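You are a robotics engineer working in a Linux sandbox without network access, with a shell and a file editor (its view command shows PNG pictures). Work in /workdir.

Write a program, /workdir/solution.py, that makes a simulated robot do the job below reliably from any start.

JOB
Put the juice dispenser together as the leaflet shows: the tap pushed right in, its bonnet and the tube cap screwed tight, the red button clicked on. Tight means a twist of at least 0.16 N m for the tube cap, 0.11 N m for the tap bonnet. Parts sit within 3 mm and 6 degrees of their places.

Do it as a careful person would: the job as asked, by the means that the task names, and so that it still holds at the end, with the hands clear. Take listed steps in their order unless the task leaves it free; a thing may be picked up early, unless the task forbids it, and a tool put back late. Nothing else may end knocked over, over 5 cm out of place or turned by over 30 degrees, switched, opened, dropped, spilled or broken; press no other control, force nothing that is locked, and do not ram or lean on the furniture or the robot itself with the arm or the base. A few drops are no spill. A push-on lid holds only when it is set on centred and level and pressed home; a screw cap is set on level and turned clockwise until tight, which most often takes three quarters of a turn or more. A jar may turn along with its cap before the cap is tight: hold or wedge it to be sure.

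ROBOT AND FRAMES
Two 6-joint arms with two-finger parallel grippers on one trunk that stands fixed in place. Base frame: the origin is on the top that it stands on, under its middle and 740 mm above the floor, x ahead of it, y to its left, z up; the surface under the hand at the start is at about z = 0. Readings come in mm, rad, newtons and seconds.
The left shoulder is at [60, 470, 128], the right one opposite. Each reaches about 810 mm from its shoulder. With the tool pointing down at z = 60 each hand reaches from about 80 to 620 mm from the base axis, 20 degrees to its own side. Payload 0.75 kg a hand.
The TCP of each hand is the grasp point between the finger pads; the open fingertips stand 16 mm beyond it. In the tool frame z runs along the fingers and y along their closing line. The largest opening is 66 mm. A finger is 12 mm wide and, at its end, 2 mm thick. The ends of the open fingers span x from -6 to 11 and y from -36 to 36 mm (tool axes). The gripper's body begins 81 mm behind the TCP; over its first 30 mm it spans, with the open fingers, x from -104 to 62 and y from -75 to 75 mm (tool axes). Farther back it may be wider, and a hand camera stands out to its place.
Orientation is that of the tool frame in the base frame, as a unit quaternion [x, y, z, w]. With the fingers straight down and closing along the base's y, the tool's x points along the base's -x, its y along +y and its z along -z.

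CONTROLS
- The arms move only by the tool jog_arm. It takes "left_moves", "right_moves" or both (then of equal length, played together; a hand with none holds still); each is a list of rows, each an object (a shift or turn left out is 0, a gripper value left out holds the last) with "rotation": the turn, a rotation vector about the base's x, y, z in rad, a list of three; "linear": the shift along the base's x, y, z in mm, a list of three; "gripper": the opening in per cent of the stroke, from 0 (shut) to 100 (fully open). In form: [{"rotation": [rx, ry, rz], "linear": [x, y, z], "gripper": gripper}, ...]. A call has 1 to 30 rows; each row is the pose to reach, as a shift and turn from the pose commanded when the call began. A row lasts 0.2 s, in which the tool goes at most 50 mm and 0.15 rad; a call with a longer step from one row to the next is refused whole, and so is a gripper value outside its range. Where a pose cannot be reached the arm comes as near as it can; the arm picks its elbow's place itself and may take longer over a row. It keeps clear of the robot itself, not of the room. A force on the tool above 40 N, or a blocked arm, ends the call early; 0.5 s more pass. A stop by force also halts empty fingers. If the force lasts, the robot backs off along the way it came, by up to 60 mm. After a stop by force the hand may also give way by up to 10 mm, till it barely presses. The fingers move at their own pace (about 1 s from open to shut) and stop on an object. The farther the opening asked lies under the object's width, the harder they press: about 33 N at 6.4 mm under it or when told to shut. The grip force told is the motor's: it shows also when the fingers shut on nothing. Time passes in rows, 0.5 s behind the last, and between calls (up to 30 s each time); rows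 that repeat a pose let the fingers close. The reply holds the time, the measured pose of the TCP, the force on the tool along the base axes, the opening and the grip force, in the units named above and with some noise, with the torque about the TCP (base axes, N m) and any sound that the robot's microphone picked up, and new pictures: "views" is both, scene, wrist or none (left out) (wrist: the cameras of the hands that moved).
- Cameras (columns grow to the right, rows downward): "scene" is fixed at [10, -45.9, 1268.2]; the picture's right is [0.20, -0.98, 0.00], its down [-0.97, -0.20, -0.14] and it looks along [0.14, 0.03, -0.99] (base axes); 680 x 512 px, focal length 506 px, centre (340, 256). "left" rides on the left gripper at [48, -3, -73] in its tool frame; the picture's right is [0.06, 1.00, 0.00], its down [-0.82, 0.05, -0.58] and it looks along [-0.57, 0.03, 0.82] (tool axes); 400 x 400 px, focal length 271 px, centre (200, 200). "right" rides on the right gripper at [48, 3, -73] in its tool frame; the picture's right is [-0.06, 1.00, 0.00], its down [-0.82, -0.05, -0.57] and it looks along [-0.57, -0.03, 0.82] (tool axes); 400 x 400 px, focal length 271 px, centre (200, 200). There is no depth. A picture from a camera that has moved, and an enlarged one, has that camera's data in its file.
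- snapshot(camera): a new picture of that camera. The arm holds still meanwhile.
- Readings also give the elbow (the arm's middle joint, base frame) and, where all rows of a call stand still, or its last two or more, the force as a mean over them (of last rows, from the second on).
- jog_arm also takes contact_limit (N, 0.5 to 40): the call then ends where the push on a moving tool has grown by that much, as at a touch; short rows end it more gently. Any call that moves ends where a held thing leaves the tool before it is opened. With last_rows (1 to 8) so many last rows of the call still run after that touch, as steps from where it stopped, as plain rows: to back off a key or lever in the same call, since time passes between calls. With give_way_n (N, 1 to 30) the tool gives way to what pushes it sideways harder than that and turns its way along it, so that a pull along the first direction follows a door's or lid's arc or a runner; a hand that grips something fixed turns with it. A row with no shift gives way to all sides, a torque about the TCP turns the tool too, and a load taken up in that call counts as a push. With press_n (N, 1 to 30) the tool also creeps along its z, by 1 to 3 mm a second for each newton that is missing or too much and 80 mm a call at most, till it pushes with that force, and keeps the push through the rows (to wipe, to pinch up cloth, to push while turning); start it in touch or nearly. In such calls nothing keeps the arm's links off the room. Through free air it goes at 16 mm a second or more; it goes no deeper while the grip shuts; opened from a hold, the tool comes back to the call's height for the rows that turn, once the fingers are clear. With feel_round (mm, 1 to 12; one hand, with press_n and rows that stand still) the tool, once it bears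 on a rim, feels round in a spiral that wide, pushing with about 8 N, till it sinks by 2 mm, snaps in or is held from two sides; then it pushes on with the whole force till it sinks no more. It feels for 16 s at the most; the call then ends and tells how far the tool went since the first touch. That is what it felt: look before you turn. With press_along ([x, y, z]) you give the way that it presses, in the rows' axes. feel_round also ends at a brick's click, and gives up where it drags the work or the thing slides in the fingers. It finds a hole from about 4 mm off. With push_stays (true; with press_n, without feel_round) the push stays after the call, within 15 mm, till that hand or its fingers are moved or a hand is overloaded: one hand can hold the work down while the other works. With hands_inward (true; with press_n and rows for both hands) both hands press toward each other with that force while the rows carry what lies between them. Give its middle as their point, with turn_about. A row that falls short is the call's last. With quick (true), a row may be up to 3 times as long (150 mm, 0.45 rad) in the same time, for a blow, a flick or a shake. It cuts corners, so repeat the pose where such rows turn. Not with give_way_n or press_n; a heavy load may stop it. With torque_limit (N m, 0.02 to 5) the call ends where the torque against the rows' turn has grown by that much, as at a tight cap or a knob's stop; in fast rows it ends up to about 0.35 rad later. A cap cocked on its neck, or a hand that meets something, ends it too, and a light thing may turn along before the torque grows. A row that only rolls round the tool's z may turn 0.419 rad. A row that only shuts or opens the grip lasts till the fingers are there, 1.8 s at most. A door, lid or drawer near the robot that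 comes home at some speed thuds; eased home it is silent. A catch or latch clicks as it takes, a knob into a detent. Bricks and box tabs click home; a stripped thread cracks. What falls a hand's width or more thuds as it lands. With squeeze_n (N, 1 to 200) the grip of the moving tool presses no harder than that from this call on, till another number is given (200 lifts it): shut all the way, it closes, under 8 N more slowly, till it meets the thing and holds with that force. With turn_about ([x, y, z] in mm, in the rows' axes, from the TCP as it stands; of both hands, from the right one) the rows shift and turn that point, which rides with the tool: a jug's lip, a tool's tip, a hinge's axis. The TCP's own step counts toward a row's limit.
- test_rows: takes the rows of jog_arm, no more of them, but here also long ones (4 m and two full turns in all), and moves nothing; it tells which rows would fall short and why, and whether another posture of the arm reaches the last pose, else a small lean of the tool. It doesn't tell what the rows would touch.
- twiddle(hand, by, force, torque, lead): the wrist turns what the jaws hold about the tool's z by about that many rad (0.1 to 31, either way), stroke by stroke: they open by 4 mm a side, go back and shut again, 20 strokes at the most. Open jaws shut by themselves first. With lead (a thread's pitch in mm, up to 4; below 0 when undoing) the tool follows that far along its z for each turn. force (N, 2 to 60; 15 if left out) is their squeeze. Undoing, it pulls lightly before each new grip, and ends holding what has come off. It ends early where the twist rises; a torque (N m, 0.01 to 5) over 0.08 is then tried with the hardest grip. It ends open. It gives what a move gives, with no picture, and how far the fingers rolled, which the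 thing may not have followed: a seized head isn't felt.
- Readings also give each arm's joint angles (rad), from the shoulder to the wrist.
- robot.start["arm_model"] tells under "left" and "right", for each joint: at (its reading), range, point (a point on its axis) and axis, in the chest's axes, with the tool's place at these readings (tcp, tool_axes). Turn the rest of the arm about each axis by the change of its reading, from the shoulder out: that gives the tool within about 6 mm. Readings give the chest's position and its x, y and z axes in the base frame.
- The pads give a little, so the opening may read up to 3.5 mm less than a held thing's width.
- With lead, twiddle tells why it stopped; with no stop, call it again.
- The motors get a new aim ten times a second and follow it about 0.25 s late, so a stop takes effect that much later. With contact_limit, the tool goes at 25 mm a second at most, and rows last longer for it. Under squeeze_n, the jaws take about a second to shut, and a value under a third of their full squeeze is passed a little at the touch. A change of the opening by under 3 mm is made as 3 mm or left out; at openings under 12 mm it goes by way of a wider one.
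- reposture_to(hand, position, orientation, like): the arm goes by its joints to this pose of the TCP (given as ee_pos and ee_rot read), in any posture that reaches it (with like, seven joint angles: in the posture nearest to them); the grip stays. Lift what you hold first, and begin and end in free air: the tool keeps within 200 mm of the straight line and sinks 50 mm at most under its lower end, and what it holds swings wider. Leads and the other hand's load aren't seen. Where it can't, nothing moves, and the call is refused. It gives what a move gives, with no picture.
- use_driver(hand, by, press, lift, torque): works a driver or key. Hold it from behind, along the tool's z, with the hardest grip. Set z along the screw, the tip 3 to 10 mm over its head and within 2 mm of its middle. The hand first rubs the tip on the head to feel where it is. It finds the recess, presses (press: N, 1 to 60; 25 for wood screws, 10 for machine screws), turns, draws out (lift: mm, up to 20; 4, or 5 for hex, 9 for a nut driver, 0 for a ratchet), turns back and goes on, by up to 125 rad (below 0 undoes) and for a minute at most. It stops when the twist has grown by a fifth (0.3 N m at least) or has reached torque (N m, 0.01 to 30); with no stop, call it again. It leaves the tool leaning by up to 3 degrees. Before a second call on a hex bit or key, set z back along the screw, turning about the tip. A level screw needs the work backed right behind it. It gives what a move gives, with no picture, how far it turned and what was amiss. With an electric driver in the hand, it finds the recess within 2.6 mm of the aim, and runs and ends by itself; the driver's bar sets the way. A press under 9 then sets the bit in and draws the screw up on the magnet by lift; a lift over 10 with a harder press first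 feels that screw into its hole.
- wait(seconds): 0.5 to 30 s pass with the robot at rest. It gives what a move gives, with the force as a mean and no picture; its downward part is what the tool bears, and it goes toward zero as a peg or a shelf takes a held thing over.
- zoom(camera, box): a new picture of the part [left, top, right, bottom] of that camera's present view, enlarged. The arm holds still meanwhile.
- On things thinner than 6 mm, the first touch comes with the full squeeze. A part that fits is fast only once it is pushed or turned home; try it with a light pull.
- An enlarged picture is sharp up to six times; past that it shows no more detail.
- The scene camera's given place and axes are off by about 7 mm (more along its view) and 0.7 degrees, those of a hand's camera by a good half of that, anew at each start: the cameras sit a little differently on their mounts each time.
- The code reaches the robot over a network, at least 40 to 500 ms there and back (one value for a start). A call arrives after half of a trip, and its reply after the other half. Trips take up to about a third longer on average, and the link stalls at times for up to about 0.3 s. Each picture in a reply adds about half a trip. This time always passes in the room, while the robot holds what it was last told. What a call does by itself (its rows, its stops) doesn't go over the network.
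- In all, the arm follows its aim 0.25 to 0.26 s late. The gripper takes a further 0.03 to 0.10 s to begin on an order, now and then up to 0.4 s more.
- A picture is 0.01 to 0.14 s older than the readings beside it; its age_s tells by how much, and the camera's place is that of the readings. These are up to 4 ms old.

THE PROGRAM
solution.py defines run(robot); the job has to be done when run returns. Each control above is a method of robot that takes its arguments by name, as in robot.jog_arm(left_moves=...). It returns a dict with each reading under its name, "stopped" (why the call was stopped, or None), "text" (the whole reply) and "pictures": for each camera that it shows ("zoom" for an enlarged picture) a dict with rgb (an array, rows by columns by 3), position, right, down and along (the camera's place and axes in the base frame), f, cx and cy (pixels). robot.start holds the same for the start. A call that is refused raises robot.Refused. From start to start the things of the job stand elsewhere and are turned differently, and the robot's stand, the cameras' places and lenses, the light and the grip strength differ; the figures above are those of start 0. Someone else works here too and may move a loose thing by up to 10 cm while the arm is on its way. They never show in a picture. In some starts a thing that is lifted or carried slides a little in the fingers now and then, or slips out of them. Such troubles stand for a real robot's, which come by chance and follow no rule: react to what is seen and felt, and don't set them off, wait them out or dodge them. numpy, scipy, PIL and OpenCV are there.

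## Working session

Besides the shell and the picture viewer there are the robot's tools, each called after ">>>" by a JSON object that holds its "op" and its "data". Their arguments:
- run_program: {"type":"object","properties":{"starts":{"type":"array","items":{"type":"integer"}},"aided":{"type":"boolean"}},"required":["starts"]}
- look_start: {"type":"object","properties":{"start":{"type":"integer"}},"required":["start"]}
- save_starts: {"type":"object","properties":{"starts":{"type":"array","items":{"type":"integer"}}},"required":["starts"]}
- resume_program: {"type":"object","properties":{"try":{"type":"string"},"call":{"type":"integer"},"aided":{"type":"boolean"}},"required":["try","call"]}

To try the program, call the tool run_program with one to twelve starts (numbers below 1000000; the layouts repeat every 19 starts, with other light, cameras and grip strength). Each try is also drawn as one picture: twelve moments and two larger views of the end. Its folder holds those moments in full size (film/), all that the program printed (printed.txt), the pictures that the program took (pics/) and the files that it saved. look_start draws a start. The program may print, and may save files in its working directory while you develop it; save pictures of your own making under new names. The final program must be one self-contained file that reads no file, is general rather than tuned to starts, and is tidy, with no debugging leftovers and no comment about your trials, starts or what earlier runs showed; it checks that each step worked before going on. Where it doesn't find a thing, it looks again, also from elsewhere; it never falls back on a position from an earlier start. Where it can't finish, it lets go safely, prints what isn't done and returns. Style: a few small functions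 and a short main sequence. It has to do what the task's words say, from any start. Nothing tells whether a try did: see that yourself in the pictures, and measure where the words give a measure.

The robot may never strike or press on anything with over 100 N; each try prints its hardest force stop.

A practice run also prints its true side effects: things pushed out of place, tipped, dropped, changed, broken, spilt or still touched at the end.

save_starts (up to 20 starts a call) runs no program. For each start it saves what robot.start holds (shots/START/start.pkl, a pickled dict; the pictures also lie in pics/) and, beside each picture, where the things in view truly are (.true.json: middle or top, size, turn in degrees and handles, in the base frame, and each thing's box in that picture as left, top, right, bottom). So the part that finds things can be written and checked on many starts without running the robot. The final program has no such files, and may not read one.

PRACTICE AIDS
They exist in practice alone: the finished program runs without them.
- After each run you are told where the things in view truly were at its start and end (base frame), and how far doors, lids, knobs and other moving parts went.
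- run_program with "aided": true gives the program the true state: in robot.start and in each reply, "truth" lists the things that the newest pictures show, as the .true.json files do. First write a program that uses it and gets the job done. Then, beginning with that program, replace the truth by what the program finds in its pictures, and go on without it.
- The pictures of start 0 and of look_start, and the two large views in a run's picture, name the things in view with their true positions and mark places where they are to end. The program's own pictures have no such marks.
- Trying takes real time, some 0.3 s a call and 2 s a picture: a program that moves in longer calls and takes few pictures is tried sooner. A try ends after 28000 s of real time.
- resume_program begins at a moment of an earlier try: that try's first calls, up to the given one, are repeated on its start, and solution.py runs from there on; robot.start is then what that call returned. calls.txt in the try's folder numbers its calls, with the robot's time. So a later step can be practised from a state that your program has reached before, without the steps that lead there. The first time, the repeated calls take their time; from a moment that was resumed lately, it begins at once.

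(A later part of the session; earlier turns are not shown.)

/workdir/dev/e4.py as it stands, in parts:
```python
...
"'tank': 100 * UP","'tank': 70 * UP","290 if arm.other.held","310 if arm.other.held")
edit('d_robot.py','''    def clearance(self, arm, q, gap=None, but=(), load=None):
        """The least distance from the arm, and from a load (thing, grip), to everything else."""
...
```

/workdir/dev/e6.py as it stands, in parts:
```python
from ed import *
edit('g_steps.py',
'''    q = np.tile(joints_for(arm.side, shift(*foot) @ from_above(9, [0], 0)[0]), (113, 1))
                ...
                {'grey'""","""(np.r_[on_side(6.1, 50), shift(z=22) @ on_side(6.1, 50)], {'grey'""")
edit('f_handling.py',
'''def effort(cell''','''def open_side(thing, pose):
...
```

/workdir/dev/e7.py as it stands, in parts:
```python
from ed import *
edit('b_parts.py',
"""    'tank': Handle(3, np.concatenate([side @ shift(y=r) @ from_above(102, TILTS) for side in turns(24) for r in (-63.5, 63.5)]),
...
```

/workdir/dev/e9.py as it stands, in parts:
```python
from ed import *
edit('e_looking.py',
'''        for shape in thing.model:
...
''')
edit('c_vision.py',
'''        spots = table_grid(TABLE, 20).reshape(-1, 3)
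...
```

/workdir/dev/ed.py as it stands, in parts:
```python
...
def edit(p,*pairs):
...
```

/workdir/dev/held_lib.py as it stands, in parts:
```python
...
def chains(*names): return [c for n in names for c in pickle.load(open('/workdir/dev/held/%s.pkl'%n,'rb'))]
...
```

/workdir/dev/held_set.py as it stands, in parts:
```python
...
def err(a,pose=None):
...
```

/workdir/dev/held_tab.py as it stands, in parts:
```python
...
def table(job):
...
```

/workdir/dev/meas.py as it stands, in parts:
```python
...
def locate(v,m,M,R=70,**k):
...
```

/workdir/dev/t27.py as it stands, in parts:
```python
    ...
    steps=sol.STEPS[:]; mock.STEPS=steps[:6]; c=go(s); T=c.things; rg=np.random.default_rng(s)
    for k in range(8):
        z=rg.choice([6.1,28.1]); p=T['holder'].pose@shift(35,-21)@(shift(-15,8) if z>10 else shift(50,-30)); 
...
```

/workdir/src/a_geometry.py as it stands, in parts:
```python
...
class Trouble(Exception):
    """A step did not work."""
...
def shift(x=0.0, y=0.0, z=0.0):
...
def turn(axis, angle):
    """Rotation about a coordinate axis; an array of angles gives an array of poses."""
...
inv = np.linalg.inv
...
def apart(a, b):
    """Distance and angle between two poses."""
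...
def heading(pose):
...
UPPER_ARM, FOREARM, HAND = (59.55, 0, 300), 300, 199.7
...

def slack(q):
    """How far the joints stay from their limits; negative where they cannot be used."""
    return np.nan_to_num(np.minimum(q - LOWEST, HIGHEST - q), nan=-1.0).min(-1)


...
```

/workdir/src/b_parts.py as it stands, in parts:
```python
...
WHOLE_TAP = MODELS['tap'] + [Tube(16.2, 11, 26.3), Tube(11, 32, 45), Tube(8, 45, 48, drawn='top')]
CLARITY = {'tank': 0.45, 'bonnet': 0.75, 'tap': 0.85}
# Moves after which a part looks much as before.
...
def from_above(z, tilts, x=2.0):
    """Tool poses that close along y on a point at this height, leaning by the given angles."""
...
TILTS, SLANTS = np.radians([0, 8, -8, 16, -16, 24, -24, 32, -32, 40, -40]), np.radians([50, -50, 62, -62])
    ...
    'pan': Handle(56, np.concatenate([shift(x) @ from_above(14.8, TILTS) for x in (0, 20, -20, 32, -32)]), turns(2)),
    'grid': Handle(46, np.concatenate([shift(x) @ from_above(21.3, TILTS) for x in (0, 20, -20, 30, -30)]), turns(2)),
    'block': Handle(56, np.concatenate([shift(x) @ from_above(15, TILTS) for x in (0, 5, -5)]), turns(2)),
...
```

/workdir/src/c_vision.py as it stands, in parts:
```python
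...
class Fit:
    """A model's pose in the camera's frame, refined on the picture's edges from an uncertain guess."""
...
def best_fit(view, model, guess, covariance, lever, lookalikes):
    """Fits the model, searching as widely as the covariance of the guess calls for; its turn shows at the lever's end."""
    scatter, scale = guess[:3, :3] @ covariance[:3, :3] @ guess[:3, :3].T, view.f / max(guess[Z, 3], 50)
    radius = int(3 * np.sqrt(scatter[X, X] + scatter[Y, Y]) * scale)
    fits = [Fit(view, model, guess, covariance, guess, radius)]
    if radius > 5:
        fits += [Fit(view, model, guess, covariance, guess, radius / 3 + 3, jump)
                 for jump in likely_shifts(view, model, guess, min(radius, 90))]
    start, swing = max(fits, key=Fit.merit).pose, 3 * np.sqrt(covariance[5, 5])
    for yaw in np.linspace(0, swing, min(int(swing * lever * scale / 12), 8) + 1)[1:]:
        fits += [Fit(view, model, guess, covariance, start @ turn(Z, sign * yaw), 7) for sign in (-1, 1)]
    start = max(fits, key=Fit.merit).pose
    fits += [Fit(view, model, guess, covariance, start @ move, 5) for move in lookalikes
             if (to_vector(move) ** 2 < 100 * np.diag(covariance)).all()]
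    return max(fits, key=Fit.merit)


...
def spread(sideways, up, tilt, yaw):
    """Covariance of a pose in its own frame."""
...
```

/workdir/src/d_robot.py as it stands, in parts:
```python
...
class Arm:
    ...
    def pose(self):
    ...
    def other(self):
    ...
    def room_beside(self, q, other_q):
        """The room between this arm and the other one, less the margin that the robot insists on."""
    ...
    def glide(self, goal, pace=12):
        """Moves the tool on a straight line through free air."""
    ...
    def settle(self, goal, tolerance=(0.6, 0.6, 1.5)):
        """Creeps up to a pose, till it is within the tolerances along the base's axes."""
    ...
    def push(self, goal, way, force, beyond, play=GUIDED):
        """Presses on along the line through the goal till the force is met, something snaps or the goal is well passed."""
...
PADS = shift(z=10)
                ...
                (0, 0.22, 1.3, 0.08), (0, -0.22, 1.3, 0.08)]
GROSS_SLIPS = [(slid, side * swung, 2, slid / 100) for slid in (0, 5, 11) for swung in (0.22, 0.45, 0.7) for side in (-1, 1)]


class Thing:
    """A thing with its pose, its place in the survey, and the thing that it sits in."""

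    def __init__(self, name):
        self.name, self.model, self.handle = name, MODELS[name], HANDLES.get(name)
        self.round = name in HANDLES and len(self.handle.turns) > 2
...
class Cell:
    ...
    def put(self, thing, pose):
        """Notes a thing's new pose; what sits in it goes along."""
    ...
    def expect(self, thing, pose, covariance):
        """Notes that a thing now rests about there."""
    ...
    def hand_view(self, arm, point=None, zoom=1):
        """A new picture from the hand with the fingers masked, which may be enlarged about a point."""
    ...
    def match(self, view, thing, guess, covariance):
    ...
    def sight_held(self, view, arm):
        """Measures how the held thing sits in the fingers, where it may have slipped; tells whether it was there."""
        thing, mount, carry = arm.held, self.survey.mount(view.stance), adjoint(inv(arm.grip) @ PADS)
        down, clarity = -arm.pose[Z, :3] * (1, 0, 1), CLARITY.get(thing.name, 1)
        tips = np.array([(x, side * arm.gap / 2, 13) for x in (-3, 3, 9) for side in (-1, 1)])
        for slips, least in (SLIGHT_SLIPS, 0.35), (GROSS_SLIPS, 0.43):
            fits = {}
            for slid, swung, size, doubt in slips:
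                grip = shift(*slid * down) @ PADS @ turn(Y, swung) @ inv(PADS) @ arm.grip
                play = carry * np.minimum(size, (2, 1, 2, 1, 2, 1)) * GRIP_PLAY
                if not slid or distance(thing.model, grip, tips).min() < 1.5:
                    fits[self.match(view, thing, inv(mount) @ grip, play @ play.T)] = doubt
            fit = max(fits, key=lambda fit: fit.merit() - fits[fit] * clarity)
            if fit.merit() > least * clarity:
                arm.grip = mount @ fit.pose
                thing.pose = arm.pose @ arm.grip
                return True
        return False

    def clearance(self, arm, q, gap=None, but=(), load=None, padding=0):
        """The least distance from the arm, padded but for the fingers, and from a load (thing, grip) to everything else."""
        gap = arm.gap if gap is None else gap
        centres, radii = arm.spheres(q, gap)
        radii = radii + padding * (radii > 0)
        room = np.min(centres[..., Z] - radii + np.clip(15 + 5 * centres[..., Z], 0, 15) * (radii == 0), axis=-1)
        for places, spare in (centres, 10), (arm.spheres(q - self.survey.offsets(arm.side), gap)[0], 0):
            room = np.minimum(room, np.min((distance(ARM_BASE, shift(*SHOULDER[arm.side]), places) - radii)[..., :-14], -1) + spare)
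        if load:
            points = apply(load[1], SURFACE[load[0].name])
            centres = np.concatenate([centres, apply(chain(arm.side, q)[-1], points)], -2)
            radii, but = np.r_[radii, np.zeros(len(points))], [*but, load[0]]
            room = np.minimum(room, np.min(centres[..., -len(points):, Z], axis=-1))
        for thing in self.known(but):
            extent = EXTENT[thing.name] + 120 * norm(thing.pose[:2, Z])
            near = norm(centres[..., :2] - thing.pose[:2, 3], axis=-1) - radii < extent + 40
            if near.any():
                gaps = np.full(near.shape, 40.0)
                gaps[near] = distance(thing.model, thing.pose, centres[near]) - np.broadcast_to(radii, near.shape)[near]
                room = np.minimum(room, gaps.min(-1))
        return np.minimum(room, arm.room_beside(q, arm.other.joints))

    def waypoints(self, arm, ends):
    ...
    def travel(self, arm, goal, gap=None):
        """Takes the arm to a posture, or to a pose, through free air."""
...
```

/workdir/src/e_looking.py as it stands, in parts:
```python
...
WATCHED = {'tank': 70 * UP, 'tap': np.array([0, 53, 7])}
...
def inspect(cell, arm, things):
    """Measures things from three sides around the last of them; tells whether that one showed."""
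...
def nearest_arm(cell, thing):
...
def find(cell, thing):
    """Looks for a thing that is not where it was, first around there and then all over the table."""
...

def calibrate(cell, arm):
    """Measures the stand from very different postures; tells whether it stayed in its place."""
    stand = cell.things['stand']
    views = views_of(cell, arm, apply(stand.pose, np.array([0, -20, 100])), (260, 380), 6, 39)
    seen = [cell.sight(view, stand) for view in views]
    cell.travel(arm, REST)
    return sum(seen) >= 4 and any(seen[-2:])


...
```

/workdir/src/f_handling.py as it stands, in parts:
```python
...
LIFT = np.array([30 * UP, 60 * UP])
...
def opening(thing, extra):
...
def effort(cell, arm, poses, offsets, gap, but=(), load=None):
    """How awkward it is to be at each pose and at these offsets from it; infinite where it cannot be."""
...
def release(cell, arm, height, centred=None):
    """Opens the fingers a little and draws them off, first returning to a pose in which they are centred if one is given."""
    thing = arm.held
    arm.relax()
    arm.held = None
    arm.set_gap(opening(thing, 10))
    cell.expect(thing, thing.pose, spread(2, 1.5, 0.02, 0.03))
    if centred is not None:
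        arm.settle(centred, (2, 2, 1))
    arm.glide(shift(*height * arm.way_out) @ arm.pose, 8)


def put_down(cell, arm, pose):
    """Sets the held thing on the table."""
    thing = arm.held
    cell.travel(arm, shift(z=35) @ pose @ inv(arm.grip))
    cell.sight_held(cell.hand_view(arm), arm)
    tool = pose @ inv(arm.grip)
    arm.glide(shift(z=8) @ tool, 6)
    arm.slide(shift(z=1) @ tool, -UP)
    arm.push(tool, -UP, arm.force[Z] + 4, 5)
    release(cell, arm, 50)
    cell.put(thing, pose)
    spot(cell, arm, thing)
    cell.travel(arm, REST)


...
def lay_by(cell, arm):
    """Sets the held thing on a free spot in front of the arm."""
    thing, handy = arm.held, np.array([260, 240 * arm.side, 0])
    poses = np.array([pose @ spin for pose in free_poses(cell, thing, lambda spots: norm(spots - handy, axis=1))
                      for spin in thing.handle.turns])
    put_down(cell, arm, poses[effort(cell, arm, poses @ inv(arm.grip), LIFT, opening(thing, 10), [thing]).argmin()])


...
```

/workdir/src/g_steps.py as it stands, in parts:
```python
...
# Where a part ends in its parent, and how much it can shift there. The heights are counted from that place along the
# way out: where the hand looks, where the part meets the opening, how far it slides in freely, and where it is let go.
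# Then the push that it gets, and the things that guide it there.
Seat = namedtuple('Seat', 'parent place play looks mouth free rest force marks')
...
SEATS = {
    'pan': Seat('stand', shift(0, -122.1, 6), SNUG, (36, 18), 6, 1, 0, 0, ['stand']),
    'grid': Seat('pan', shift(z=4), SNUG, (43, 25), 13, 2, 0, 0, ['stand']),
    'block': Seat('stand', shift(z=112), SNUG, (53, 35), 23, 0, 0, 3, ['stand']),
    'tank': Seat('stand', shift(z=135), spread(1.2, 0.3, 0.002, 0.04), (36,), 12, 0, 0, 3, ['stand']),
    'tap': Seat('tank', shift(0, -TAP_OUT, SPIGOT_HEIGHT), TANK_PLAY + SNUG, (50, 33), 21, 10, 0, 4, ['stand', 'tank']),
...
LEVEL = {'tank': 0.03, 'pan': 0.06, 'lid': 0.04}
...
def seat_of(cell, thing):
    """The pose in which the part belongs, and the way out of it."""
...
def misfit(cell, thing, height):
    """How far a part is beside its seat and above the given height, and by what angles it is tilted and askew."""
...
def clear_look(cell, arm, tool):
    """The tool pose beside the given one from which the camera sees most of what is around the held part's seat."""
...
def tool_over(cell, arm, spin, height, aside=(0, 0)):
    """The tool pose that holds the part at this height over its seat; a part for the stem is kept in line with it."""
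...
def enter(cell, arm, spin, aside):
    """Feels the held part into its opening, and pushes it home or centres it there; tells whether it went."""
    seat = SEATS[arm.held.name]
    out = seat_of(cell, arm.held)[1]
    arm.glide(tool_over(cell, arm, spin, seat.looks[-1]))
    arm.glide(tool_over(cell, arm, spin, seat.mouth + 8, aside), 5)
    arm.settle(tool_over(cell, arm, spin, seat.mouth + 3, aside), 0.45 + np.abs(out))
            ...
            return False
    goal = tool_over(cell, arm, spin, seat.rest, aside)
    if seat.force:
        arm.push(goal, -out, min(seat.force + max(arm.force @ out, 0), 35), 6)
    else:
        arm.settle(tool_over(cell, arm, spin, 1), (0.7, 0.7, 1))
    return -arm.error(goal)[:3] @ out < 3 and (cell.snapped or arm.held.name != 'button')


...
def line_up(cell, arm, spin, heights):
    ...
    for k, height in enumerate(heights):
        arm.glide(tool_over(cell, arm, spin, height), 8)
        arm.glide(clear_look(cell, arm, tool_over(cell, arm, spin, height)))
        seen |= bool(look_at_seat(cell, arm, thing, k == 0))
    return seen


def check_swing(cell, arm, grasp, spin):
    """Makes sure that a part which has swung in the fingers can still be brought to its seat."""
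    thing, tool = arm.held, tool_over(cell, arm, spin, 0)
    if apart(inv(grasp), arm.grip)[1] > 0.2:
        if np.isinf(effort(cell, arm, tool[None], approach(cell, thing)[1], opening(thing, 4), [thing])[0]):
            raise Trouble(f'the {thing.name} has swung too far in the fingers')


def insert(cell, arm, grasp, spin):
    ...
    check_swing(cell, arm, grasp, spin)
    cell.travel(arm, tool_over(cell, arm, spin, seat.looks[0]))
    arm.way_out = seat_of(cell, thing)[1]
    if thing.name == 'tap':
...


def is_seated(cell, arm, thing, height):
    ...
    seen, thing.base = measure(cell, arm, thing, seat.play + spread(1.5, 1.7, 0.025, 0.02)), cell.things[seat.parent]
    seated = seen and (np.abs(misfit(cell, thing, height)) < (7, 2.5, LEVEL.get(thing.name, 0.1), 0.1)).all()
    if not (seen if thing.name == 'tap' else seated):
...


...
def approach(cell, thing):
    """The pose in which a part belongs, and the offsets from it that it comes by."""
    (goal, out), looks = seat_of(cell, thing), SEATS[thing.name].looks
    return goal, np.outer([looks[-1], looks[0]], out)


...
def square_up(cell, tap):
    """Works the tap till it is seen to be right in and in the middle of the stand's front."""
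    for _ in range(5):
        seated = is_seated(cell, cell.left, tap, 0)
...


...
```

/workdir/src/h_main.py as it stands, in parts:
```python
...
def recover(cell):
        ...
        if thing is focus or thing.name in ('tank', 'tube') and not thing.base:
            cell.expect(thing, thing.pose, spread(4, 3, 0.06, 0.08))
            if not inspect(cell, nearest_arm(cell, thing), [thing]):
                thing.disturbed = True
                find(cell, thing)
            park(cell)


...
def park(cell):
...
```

```bash
cd /workdir/dev; export PYTHONPATH=.:$PYTHONPATH; cat > t40.py <<'E'
from held_lib import *
for n in 'pan grid block plunger bonnet button tube cap lid tank'.split():
    out=[]; N=0
    for c in chains(n):
        if c[0]['entered']: continue
        N+=1; g=c[0]['guess']
        for k,a in enumerate(c):
            if a['entered']: break
            t=np.degrees(np.arccos(min(1,(a['camera']@g)[2,2])))-a['truth']['tilt']; e=err(a,g)-(a['ref'] if a['ref'] is not None else 0)
            if abs(t)>4 or abs(e[2])>4.5: out.append('%s k%d t%.0f z%.0f'%(a['id'].replace('_start','/'),k,t,e[2])); break
    print(n,N,out)
E
python3 t40.py; ./lg 102_start265 "=== STEP 10" "=== STEP 11" | grep -v " stand score" | cut -c1-170 | head -24
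```

```text
pan 80 ['100/227:26 k1 t0 z-5', '102/265:46 k1 t-0 z-5']
grid 74 ['080/102:41 k0 t-25 z10', '102/254:43 k0 t-22 z13', '102/262:109 k1 t-6 z3']
block 56 ['075/81:84 k1 t-1 z5', '075/88:67 k1 t-2 z6', '078/79:46 k0 t-5 z0', '086/117:42 k0 t-19 z0', '100/231:47 k0 t-6 z1']
plunger 45 ['100/227:164 k0 t-7 z-2']
bonnet 54 []
button 38 []
tube 46 ['085/111:198 k1 t-4 z1', '102/265:182 k1 t-10 z-1', '102/265:200 k0 t-1 z18']
cap 41 []
lid 31 ['086/115:257 k1 t-2 z5']
tank 75 ['075/76:102 k0 t-2 z-6', '077/78:74 k0 t-0 z5', '077/88:180 k0 t-2 z-7']
=== STEP 10 fit the ice tube #947 t1778
> fetch tube #947 t1778
-> pick right tube #947 t1778
 fit 179 rest ok r tube score 0.68 n 90 sur 0.4 moved [-0.2 -0.4 0.1 -0.1 0.1 -0.3] vs truth [3. -0.9 1.1 -0.2 0.3 0. ]
 fit 180 rest ok r tube score 0.63 n 104 sur 0.4 moved [0. 0.1 0.1 0. 0.1 -0.2] vs truth [3. -0.9 1.2 -0.1 0.2 0. ]
 fit 181 held ok r tube score 0.62 n 117 sur 0.9 moved [-1.7 0.6 0.2 0.3 0.6 -0.2] vs truth [2. -0.6 1.2 0.8 0.3 1. ]
 [0.26, 0.62, 0.34, 0.42, 0.22, 0.38, 0.32]
> insert right #962 t1798
 fit 182 held ok r tube score 0.67 n 121 sur 1.2 moved [-12.7 14.7 2.1 7.8 7.3 -0.4] vs truth [8.9 10.1 1. -6.4 -8.8 11. ]
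 [0.15, 0.52, 0.34, 0.3, 0.18, 0.66, 0.35]
 fit 184 rest ok r tank score 0.55 n 156 sur 1.5 moved [-0.3 0.6 -0.2 0.2 0.4 0.6] vs truth [-2. 4. -0.1 0.8 0.4 0.5]
 fit 185 held ok r tube score 0.72 n 121 sur 0.4 moved [-0.8 1. 0.1 0.6 0.4 0.1] vs truth [4.3 2.2 0.4 -1.1 -1.5 2. ]
 [0.49, 0.72, 0.49, 0.45, 0.17, 0.39, 0.43]
 fit 187 rest ok r tank score 0.48 n 222 sur 1.8 moved [0. -0.1 -0.3 0.1 0.5 -0.1] vs truth [-1.6 3.7 -0.3 0.7 0.6 0.4]
 fit 188 held ok r tube score 0.69 n 121 sur 0.6 moved [0.1 0. 0. 0.1 -0.2 0.1] vs truth [3.8 2. 0.1 -0.6 -0.8 1. ]
 [0.44, 0.68, 0.47, 0.44, 0.18, 0.52, 0.41]
 fit 190 rest ok r tank score 0.40 n 292 sur 1.1 moved [-0.1 -0.2 0. 0.1 0.2 0.1] vs truth [-1.6 3.5 -0.2 0.8 0.4 0.6]
XXXX insert raised: the tube has swung too far in the fingers ['insert', 'check_swing']
> recover #973 t1824
-> lay_by right #979 t1843
--> put_down right #979 t1843
 fit 191 held ok r tube score 0.66 n 121 sur 1.6 moved [-4.9 6. -0. 3.2 2.8 -0.1] vs truth [3.3 -2.8 1.3 -0.6 4.3 4. ]
 [0.2, 0.64, 0.56, 0.29, 0.23, 0.59, 0.51]
---> release right #986 t1856
```

```bash
cd /workdir/dev; export PYTHONPATH=.:$PYTHONPATH; cat > /tmp/e.py <<'E'
from ed import *
edit('b_parts.py',"CLARITY = {'tank': 0.45, 'bonnet': 0.75, 'tap': 0.85}","# How well the edges of the fainter parts show, compared with those of the others.\nCLARITY = {'tank': 0.45, 'bonnet': 0.75, 'tube': 0.75, 'plunger': 0.8, 'tap': 0.85, 'pan': 0.9}",
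"from_above(21.3, TILTS)","from_above(17, TILTS)")
edit('d_robot.py',"""GROSS_SLIPS = [(slid, side * swung, 2, slid / 100) for slid in (0, 5, 11) for swung in (0.22, 0.45, 0.7) for side in (-1, 1)]
""","""GROSS_SLIPS = [(slid, side * swung, 2, slid / 100) for slid in (0, 5, 11) for swung in (0.22, 0.45, 0.7) for side in (-1, 1)]
SLOW_TO_SWING = ('plunger', 'bonnet', 'button', 'cap')


def swing(angle):
    \"\"\"A turn about the line between the pads, in the tool frame.\"\"\"
    return PADS @ turn(Y, angle) @ inv(PADS)
""",
"shift(*slid * down) @ PADS @ turn(Y, swung) @ inv(PADS) @ arm.grip","shift(*slid * down) @ swing(swung) @ arm.grip",
"""                    fits[self.match(view, thing, inv(mount) @ grip, play @ play.T)] = doubt
""","""                    fit = self.match(view, thing, inv(mount) @ grip, play @ play.T)
                    fits[fit] = doubt + abs(swung) * (thing.name in SLOW_TO_SWING)
""",
"""        return np.minimum(room, arm.room_beside(q, arm.other.joints))
""","""        return np.min([room, arm.room_beside(q, arm.other.joints), outreach(q) - 60], axis=0)
""")
edit('a_geometry.py',"""def slack(q):""","""def outreach(q):
    \"\"\"How far the wrist is ahead of the shoulder's upright axis, near which the arm cannot follow a path.\"\"\"
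    return UPPER_ARM[X] * np.cos(q[..., 1]) + UPPER_ARM[Z] * np.sin(q[..., 1]) + FOREARM * np.sin(q[..., 1] + q[..., 2])


def slack(q):""")
edit('c_vision.py',"""    start, swing = max(fits, key=Fit.merit).pose, 3 * np.sqrt(covariance[5, 5])
    for yaw in np.linspace(0, swing, min(int(swing * lever * scale / 12), 8) + 1)[1:]:""","""    start, sweep = max(fits, key=Fit.merit).pose, 3 * np.sqrt(covariance[5, 5])
    for yaw in np.linspace(0, sweep, min(int(sweep * lever * scale / 12), 8) + 1)[1:]:""")
edit('f_handling.py','''def put_down(cell, arm, pose):
    """Sets the held thing on the table."""
    thing = arm.held
    cell.travel(arm, shift(z=35) @ pose @ inv(arm.grip))
    cell.sight_held(cell.hand_view(arm), arm)
    tool = pose @ inv(arm.grip)
''','''def put_down(cell, arm, pose, tilt=0.0):
    """Sets the held thing on the table, which levels it if it comes down tilted."""
    thing = arm.held
    cell.travel(arm, shift(z=35 + 50 * abs(tilt)) @ pose @ inv(arm.grip) @ swing(tilt))
    cell.sight_held(cell.hand_view(arm), arm)
    tool = pose @ inv(arm.grip) @ swing(tilt)
''','''    put_down(cell, arm, poses[effort(cell, arm, poses @ inv(arm.grip), LIFT, opening(thing, 10), [thing]).argmin()])
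''','''    for tilt in 0, 0.15, -0.15, 0.3, -0.3, 0.5, -0.5, 0.7, -0.7:
        cost = effort(cell, arm, poses @ inv(arm.grip) @ swing(tilt), LIFT, opening(thing, 10), [thing])
        if cost.min() < 4:
            return put_down(cell, arm, poses[cost.argmin()], tilt)
    raise Trouble(f'there is no place to lay the {thing.name} down')
''')
edit('g_steps.py',"""# way out: where the hand looks, where the part meets the opening, how far it slides in freely, and where it is let go.
# Then the push that it gets, and the things that guide it there.""","""# way out: where the hand looks, where the part meets the opening, how far it is slid in freely, and where it is left.
# Then the push that takes it there (with none, it drops the last bit), and the things that guide it.""",
"(43, 25), 13, 2, 0, 0","(43, 25), 13, 5, 0, 0",
"""    goal = tool_over(cell, arm, spin, seat.rest, aside)
    if seat.force:
        arm.push(goal, -out, min(seat.force + max(arm.force @ out, 0), 35), 6)
    else:
        arm.settle(tool_over(cell, arm, spin, 1), (0.7, 0.7, 1))
""","""    if not seat.force:
        arm.settle(tool_over(cell, arm, spin, seat.free), (0.7, 0.7, 1))
        return True
    goal = tool_over(cell, arm, spin, seat.rest, aside)
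    arm.push(goal, -out, min(seat.force + max(arm.force @ out, 0), 35), 6)
""",
"""        arm.glide(tool_over(cell, arm, spin, height), 8)
        arm.glide(clear_look(cell, arm, tool_over(cell, arm, spin, height)))
        seen |=""","""        if height < SEATS[thing.name].looks[0]:
            arm.glide(tool_over(cell, arm, spin, height), 8)
            arm.glide(clear_look(cell, arm, tool_over(cell, arm, spin, height)))
        seen |=""",
"""    thing, tool = arm.held, tool_over(cell, arm, spin, 0)
    if apart(inv(grasp), arm.grip)[1] > 0.2:
        if np.isinf(effort(cell, arm, tool[None], approach(cell, thing)[1], opening(thing, 4), [thing])[0]):
""","""    thing = arm.held
    goal, offsets = approach(cell, thing)
    if apart(inv(grasp), arm.grip)[1] > 0.2:
        if np.isinf(effort(cell, arm, goal[None] @ spin @ inv(arm.grip), offsets[:1], opening(thing, 4), [thing])[0]):
""",
"""    cell.travel(arm, tool_over(cell, arm, spin, seat.looks[0]))
""","""    above = tool_over(cell, arm, spin, seat.looks[0])
    cell.travel(arm, above if thing.name in WATCHED else clear_look(cell, arm, above))
""",
"""    seated = seen and (np.abs(misfit(cell, thing, height)) < (7, 2.5, LEVEL.get(thing.name, 0.1), 0.1)).all()""",
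"""    seated = seen and (np.abs(misfit(cell, thing, height - 1.5)) < (7, 4, LEVEL.get(thing.name, 0.1), 0.1)).all()""",
'''    """The pose in which a part belongs, and the offsets from it that it comes by."""
    (goal, out), looks = seat_of(cell, thing), SEATS[thing.name].looks
    return goal, np.outer([looks[-1], looks[0]], out)''','''    """The pose that the hand takes a part to, and the offsets from it that it comes by."""
    (goal, out), seat = seat_of(cell, thing), SEATS[thing.name]
    return shift(*out * (0 if seat.force else seat.free - 1)) @ goal, np.outer([seat.looks[-1], seat.looks[0]], out)''')
edit('h_main.py',"""            cell.expect(thing, thing.pose, spread(4, 3, 0.06, 0.08))
            if not inspect(cell, nearest_arm(cell, thing), [thing]):
                thing.disturbed = True
                find(cell, thing)
            park(cell)
""","""            locate(cell, thing)
            park(cell)
""","range(5)","range(8)")
edit('e_looking.py',"""def calibrate(cell, arm):""",'''def locate(cell, thing):
    """Measures a thing that may have shifted, and looks for it if it is gone."""
    cell.expect(thing, thing.pose, spread(4, 3, 0.06, 0.08))
    if not inspect(cell, nearest_arm(cell, thing), [thing]):
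        thing.disturbed = True
        find(cell, thing)
    elif thing.pose[Z, 3] < 3.5 and thing.pose[Z, Z] > 0.998:
        cell.put(thing, shift(*thing.pose[:2, 3]) @ turn(Z, heading(thing.pose)))


def calibrate(cell, arm):''')
E
python3 /tmp/e.py; python3 build.py; python3 unused.py; ./lg 102_start262 "fit pan" "=== STEP 1" | grep -v " stand score" | cut -c1-170 | head -50
```

```text
[]
[(32, 'route'), (27, 'drag'), (27, '__init__'), (25, 'push_home'), (23, 'look_around'), (22, 'search'), (21, 'viewpoints'), (21, 'solve'), (21, 'clearance'), (20, 'enter'), (19, 'sight_held'), (19, 'right_tube')] 190
139
> fit pan #350 t584
-> fetch pan #350 t584
--> pick left pan #350 t584
 fit 45 rest ok l pan score 0.78 n 210 sur 0.5 moved [2. -0.8 -0.1 0.1 -0.1 -0.1] vs truth [5.1 1.2 0. 0.1 0.1 179.7]
 fit 46 rest ok l pan score 0.79 n 225 sur 0.3 moved [-1.4 -0.1 0.1 0.1 0.1 0.1] vs truth [6.5 1.2 0.1 0. 0.2 179.8]
 fit 47 held ok l pan score 0.79 n 229 sur 1.8 moved [1.2 0.6 0.4 0.4 0.5 0.5] vs truth [5.6 0.5 0.2 -2.4 1.4 179.4]
 [0.36, 0.77, 0.72, 0.67, 0.61]
-> insert left #360 t596
 fit 48 held ok l pan score 0.73 n 233 sur 1.8 moved [1.1 0. -2.5 0.1 -5.1 0. ] vs truth [-5.6 2.5 -2.2 6.8 0.2 179.6]
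 [0.39, 0.72, 0.68, 0.44, 0.71]
 fit 50 held ok l pan score 0.80 n 237 sur 1.0 moved [-0.8 -0.2 0.3 -0.1 -0.3 0. ] vs truth [-4.7 2.6 -2.1 -0.2 -0. 180. ]
 [0.63, 0.79, 0.68, 0.71, 0.71]
--> enter left #368 t614
--< enter True
-> release left #380 t625
-> is_seated left pan #383 t629
 fit 53 rest ok l pan score 0.72 n 224 sur 1.9 moved [3.3 0.6 -1.2 -0.3 -0.6 -0.4] vs truth [-6. 2.5 1.7 1.2 -0.1 179.7]
 fit 55 rest ok l pan score 0.71 n 211 sur 2.1 moved [-1. -1.1 -1.1 -0.6 -0.8 -0.1] vs truth [-4.8 3.5 0.9 2.3 -1. 179.6]
 fit 57 rest ok l pan score 0.68 n 206 sur 2.0 moved [0.8 0.5 0.8 0. -0.4 0.4] vs truth [-5.6 2.7 1.8 -2.9 0.8 -179.9]
 misfit [2.4 3.5 1.7 1.7]
 TRUTH pan [128.0, 64.0, 17.0] yaw 89.0 tilt 4 [6.0, 28.0] in seat [2.4 -1.2 3. 0. 0. 180. ]
-< is_seated False
XXXX fit raised: the pan does not sit in its place ['fit']
> recover #392 t662
 fit 60 rest ok l pan score 0.74 n 213 sur 1.2 moved [1.4 0.1 -1.5 0.2 -3.6 -0. ] vs truth [-6.6 2.9 0. 8.3 -0.5 179.7]
 fit 61 rest ok l pan score 0.66 n 215 sur 1.6 moved [-0.6 -1. 1.7 -0.1 -0.2 0. ] vs truth [-5.9 3.8 1.7 8.6 -0.8 179.7]
 fit 62 rest ok l pan score 0.83 n 212 sur 3.0 moved [0.8 -1.2 -1.1 -0.7 0.6 -0.2] vs truth [-6.9 4.5 0.3 7.5 -1.7 179.5]
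 fit 63 rest ok l tank score 0.48 n 438 sur 0.1 moved [-0.5 0.2 0.1 0. 0. 0.1] vs truth [4.2 -2.6 -0.3 -0.2 0.2 -0.1]
 fit 64 rest ok l tank score 0.50 n 467 sur 0.8 moved [-0.2 0.8 0.1 0.2 0.1 -0.1] vs truth [4.1 -1.9 -0.3 -0.1 0.3 -0.2]
 fit 65 rest ok l tank score 0.46 n 435 sur 0.8 moved [0.2 0. -0.4 -0.2 -0.2 -0. ] vs truth [4.4 -2.2 -0.6 -0.3 0.1 -0.2]
 fit 66 rest ok r tube score 0.55 n 99 sur 0.5 moved [-0.3 0.5 -1.4 0.2 0. 0. ] vs truth [-3.7 -2.6 -0.8 0.2 -0.6 0. ]
 fit 67 rest ok r tube score 0.58 n 127 sur 1.2 moved [-0.8 0.6 0.6 -0.4 -0. -0. ] vs truth [-4.2 -2.2 -0.3 0.2 -0.3 0. ]
 fit 68 rest ok r tube score 0.40 n 109 sur 0.5 moved [0.2 -0.4 0.2 0. 0.1 -0. ] vs truth [-3.8 -2.7 -0.3 0.2 -0.4 0. ]
=== STEP 0 fit the drip pan #441 t822
> fit pan #441 t822
-> is_seated left pan #441 t822
 fit 70 rest ok l pan score 0.76 n 189 sur 1.1 moved [-0.6 0.5 -1. -0.6 1.3 0.1] vs truth [-5.8 3.3 -0.1 6. -2.3 179.8]
 fit 72 rest ok l pan score 0.76 n 214 sur 1.9 moved [0.3 -0.4 0.3 1. -0.3 0.2] vs truth [-6.1 3.7 0.3 -6.5 0.7 -179.8]
 fit 74 rest ok l pan score 0.81 n 201 sur 1.4 moved [0.9 -0.1 0.5 -0.3 -0. -0.1] vs truth [-6.8 3.6 0.8 6.4 -1.3 179.8]
 misfit [3.4 2.6 4.1 4.1]
 TRUTH pan [128.0, 64.0, 17.0] yaw 89.0 tilt 4 [6.0, 28.0] in seat [2.4 -1.2 3. 0. 0. 180. ]
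-< is_seated False
-> fetch pan #450 t857
--> move pan #450 t857
---> pick right pan #450 t857
 fit 75 rest ok r pan score 0.71 n 146 sur 1.4 moved [-1.6 0.8 0.5 0.2 -0.4 -0.4] vs truth [-4.7 2.7 0.6 7. -0.8 179.5]
 fit 76 rest ok r pan score 0.75 n 162 sur 1.0 moved [0.3 0.7 -0. 0.3 0.2 -0.3] vs truth [-5.1 2. 0.6 6.7 -0.4 179.2]
 fit 77 held ok r pan score 0.48 n 239 sur 1.4 moved [-0.3 -0.5 1. 0.2 0.4 0.7] vs truth [-5.3 2.9 1.1 -7.1 0.4 -179.4]
 [0.33, 0.47, 0.48, 0.35, 0.29]
---> put_down right #459 t893
```

```bash
cd /workdir; ls; ls dev | head -80; wc -l src/*.py dev/sol.py; cat dev/full.py
```

```text
dev
pics
runs
shots
solution.py
src
src_old
start0
tool_a.py
tool_layouts.py
__pycache__
build.py
cal.py
conv.py
dbg.py
dbg_old.py
dims.py
e1.py
e2.py
e3.py
e4.py
e5.py
e6.py
e7.py
e8.py
e9.py
ed.py
ex.py
fits.py
full.py
held
held_eval.py
held_lib.py
held_sel.py
held_set.py
held_tab.py
kin.py
lay.py
lg
lib0.py
m1.txt
m2.txt
meas.py
mock.py
old_solution_collect.py
plot.py
probe.py
raw.py
rect.py
rp.py
rv.py
sc.py
scenes.py
scores.py
self1.py
self2.py
self3.py
self4.py
self5.py
self6.py
selfBF.pkl
sheet.py
showlog.py
sm
sol.py
sol_old.py
t1.py
t10.py
t11.py
t12.py
t13.py
t14.py
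t15.py
t16.py
t17.py
t18.py
t19.py
t2.pkl
t2.py
t20.py
t21.py
t22.py
t23.py
t24.py
t25.py
t26.py
t27.py
t28.py
t29.py
t3.pkl
   264 src/a_geometry.py
   126 src/b_parts.py
   333 src/c_vision.py
   414 src/d_robot.py
   205 src/e_looking.py
   182 src/f_handling.py
   519 src/g_steps.py
    85 src/h_main.py
  2128 dev/sol.py
  4256 total
import sys; sys.path.insert(0,'/workdir/dev')
from dbg import *
def run(robot):
    S.keep=True; drive(robot,patience=8)
```

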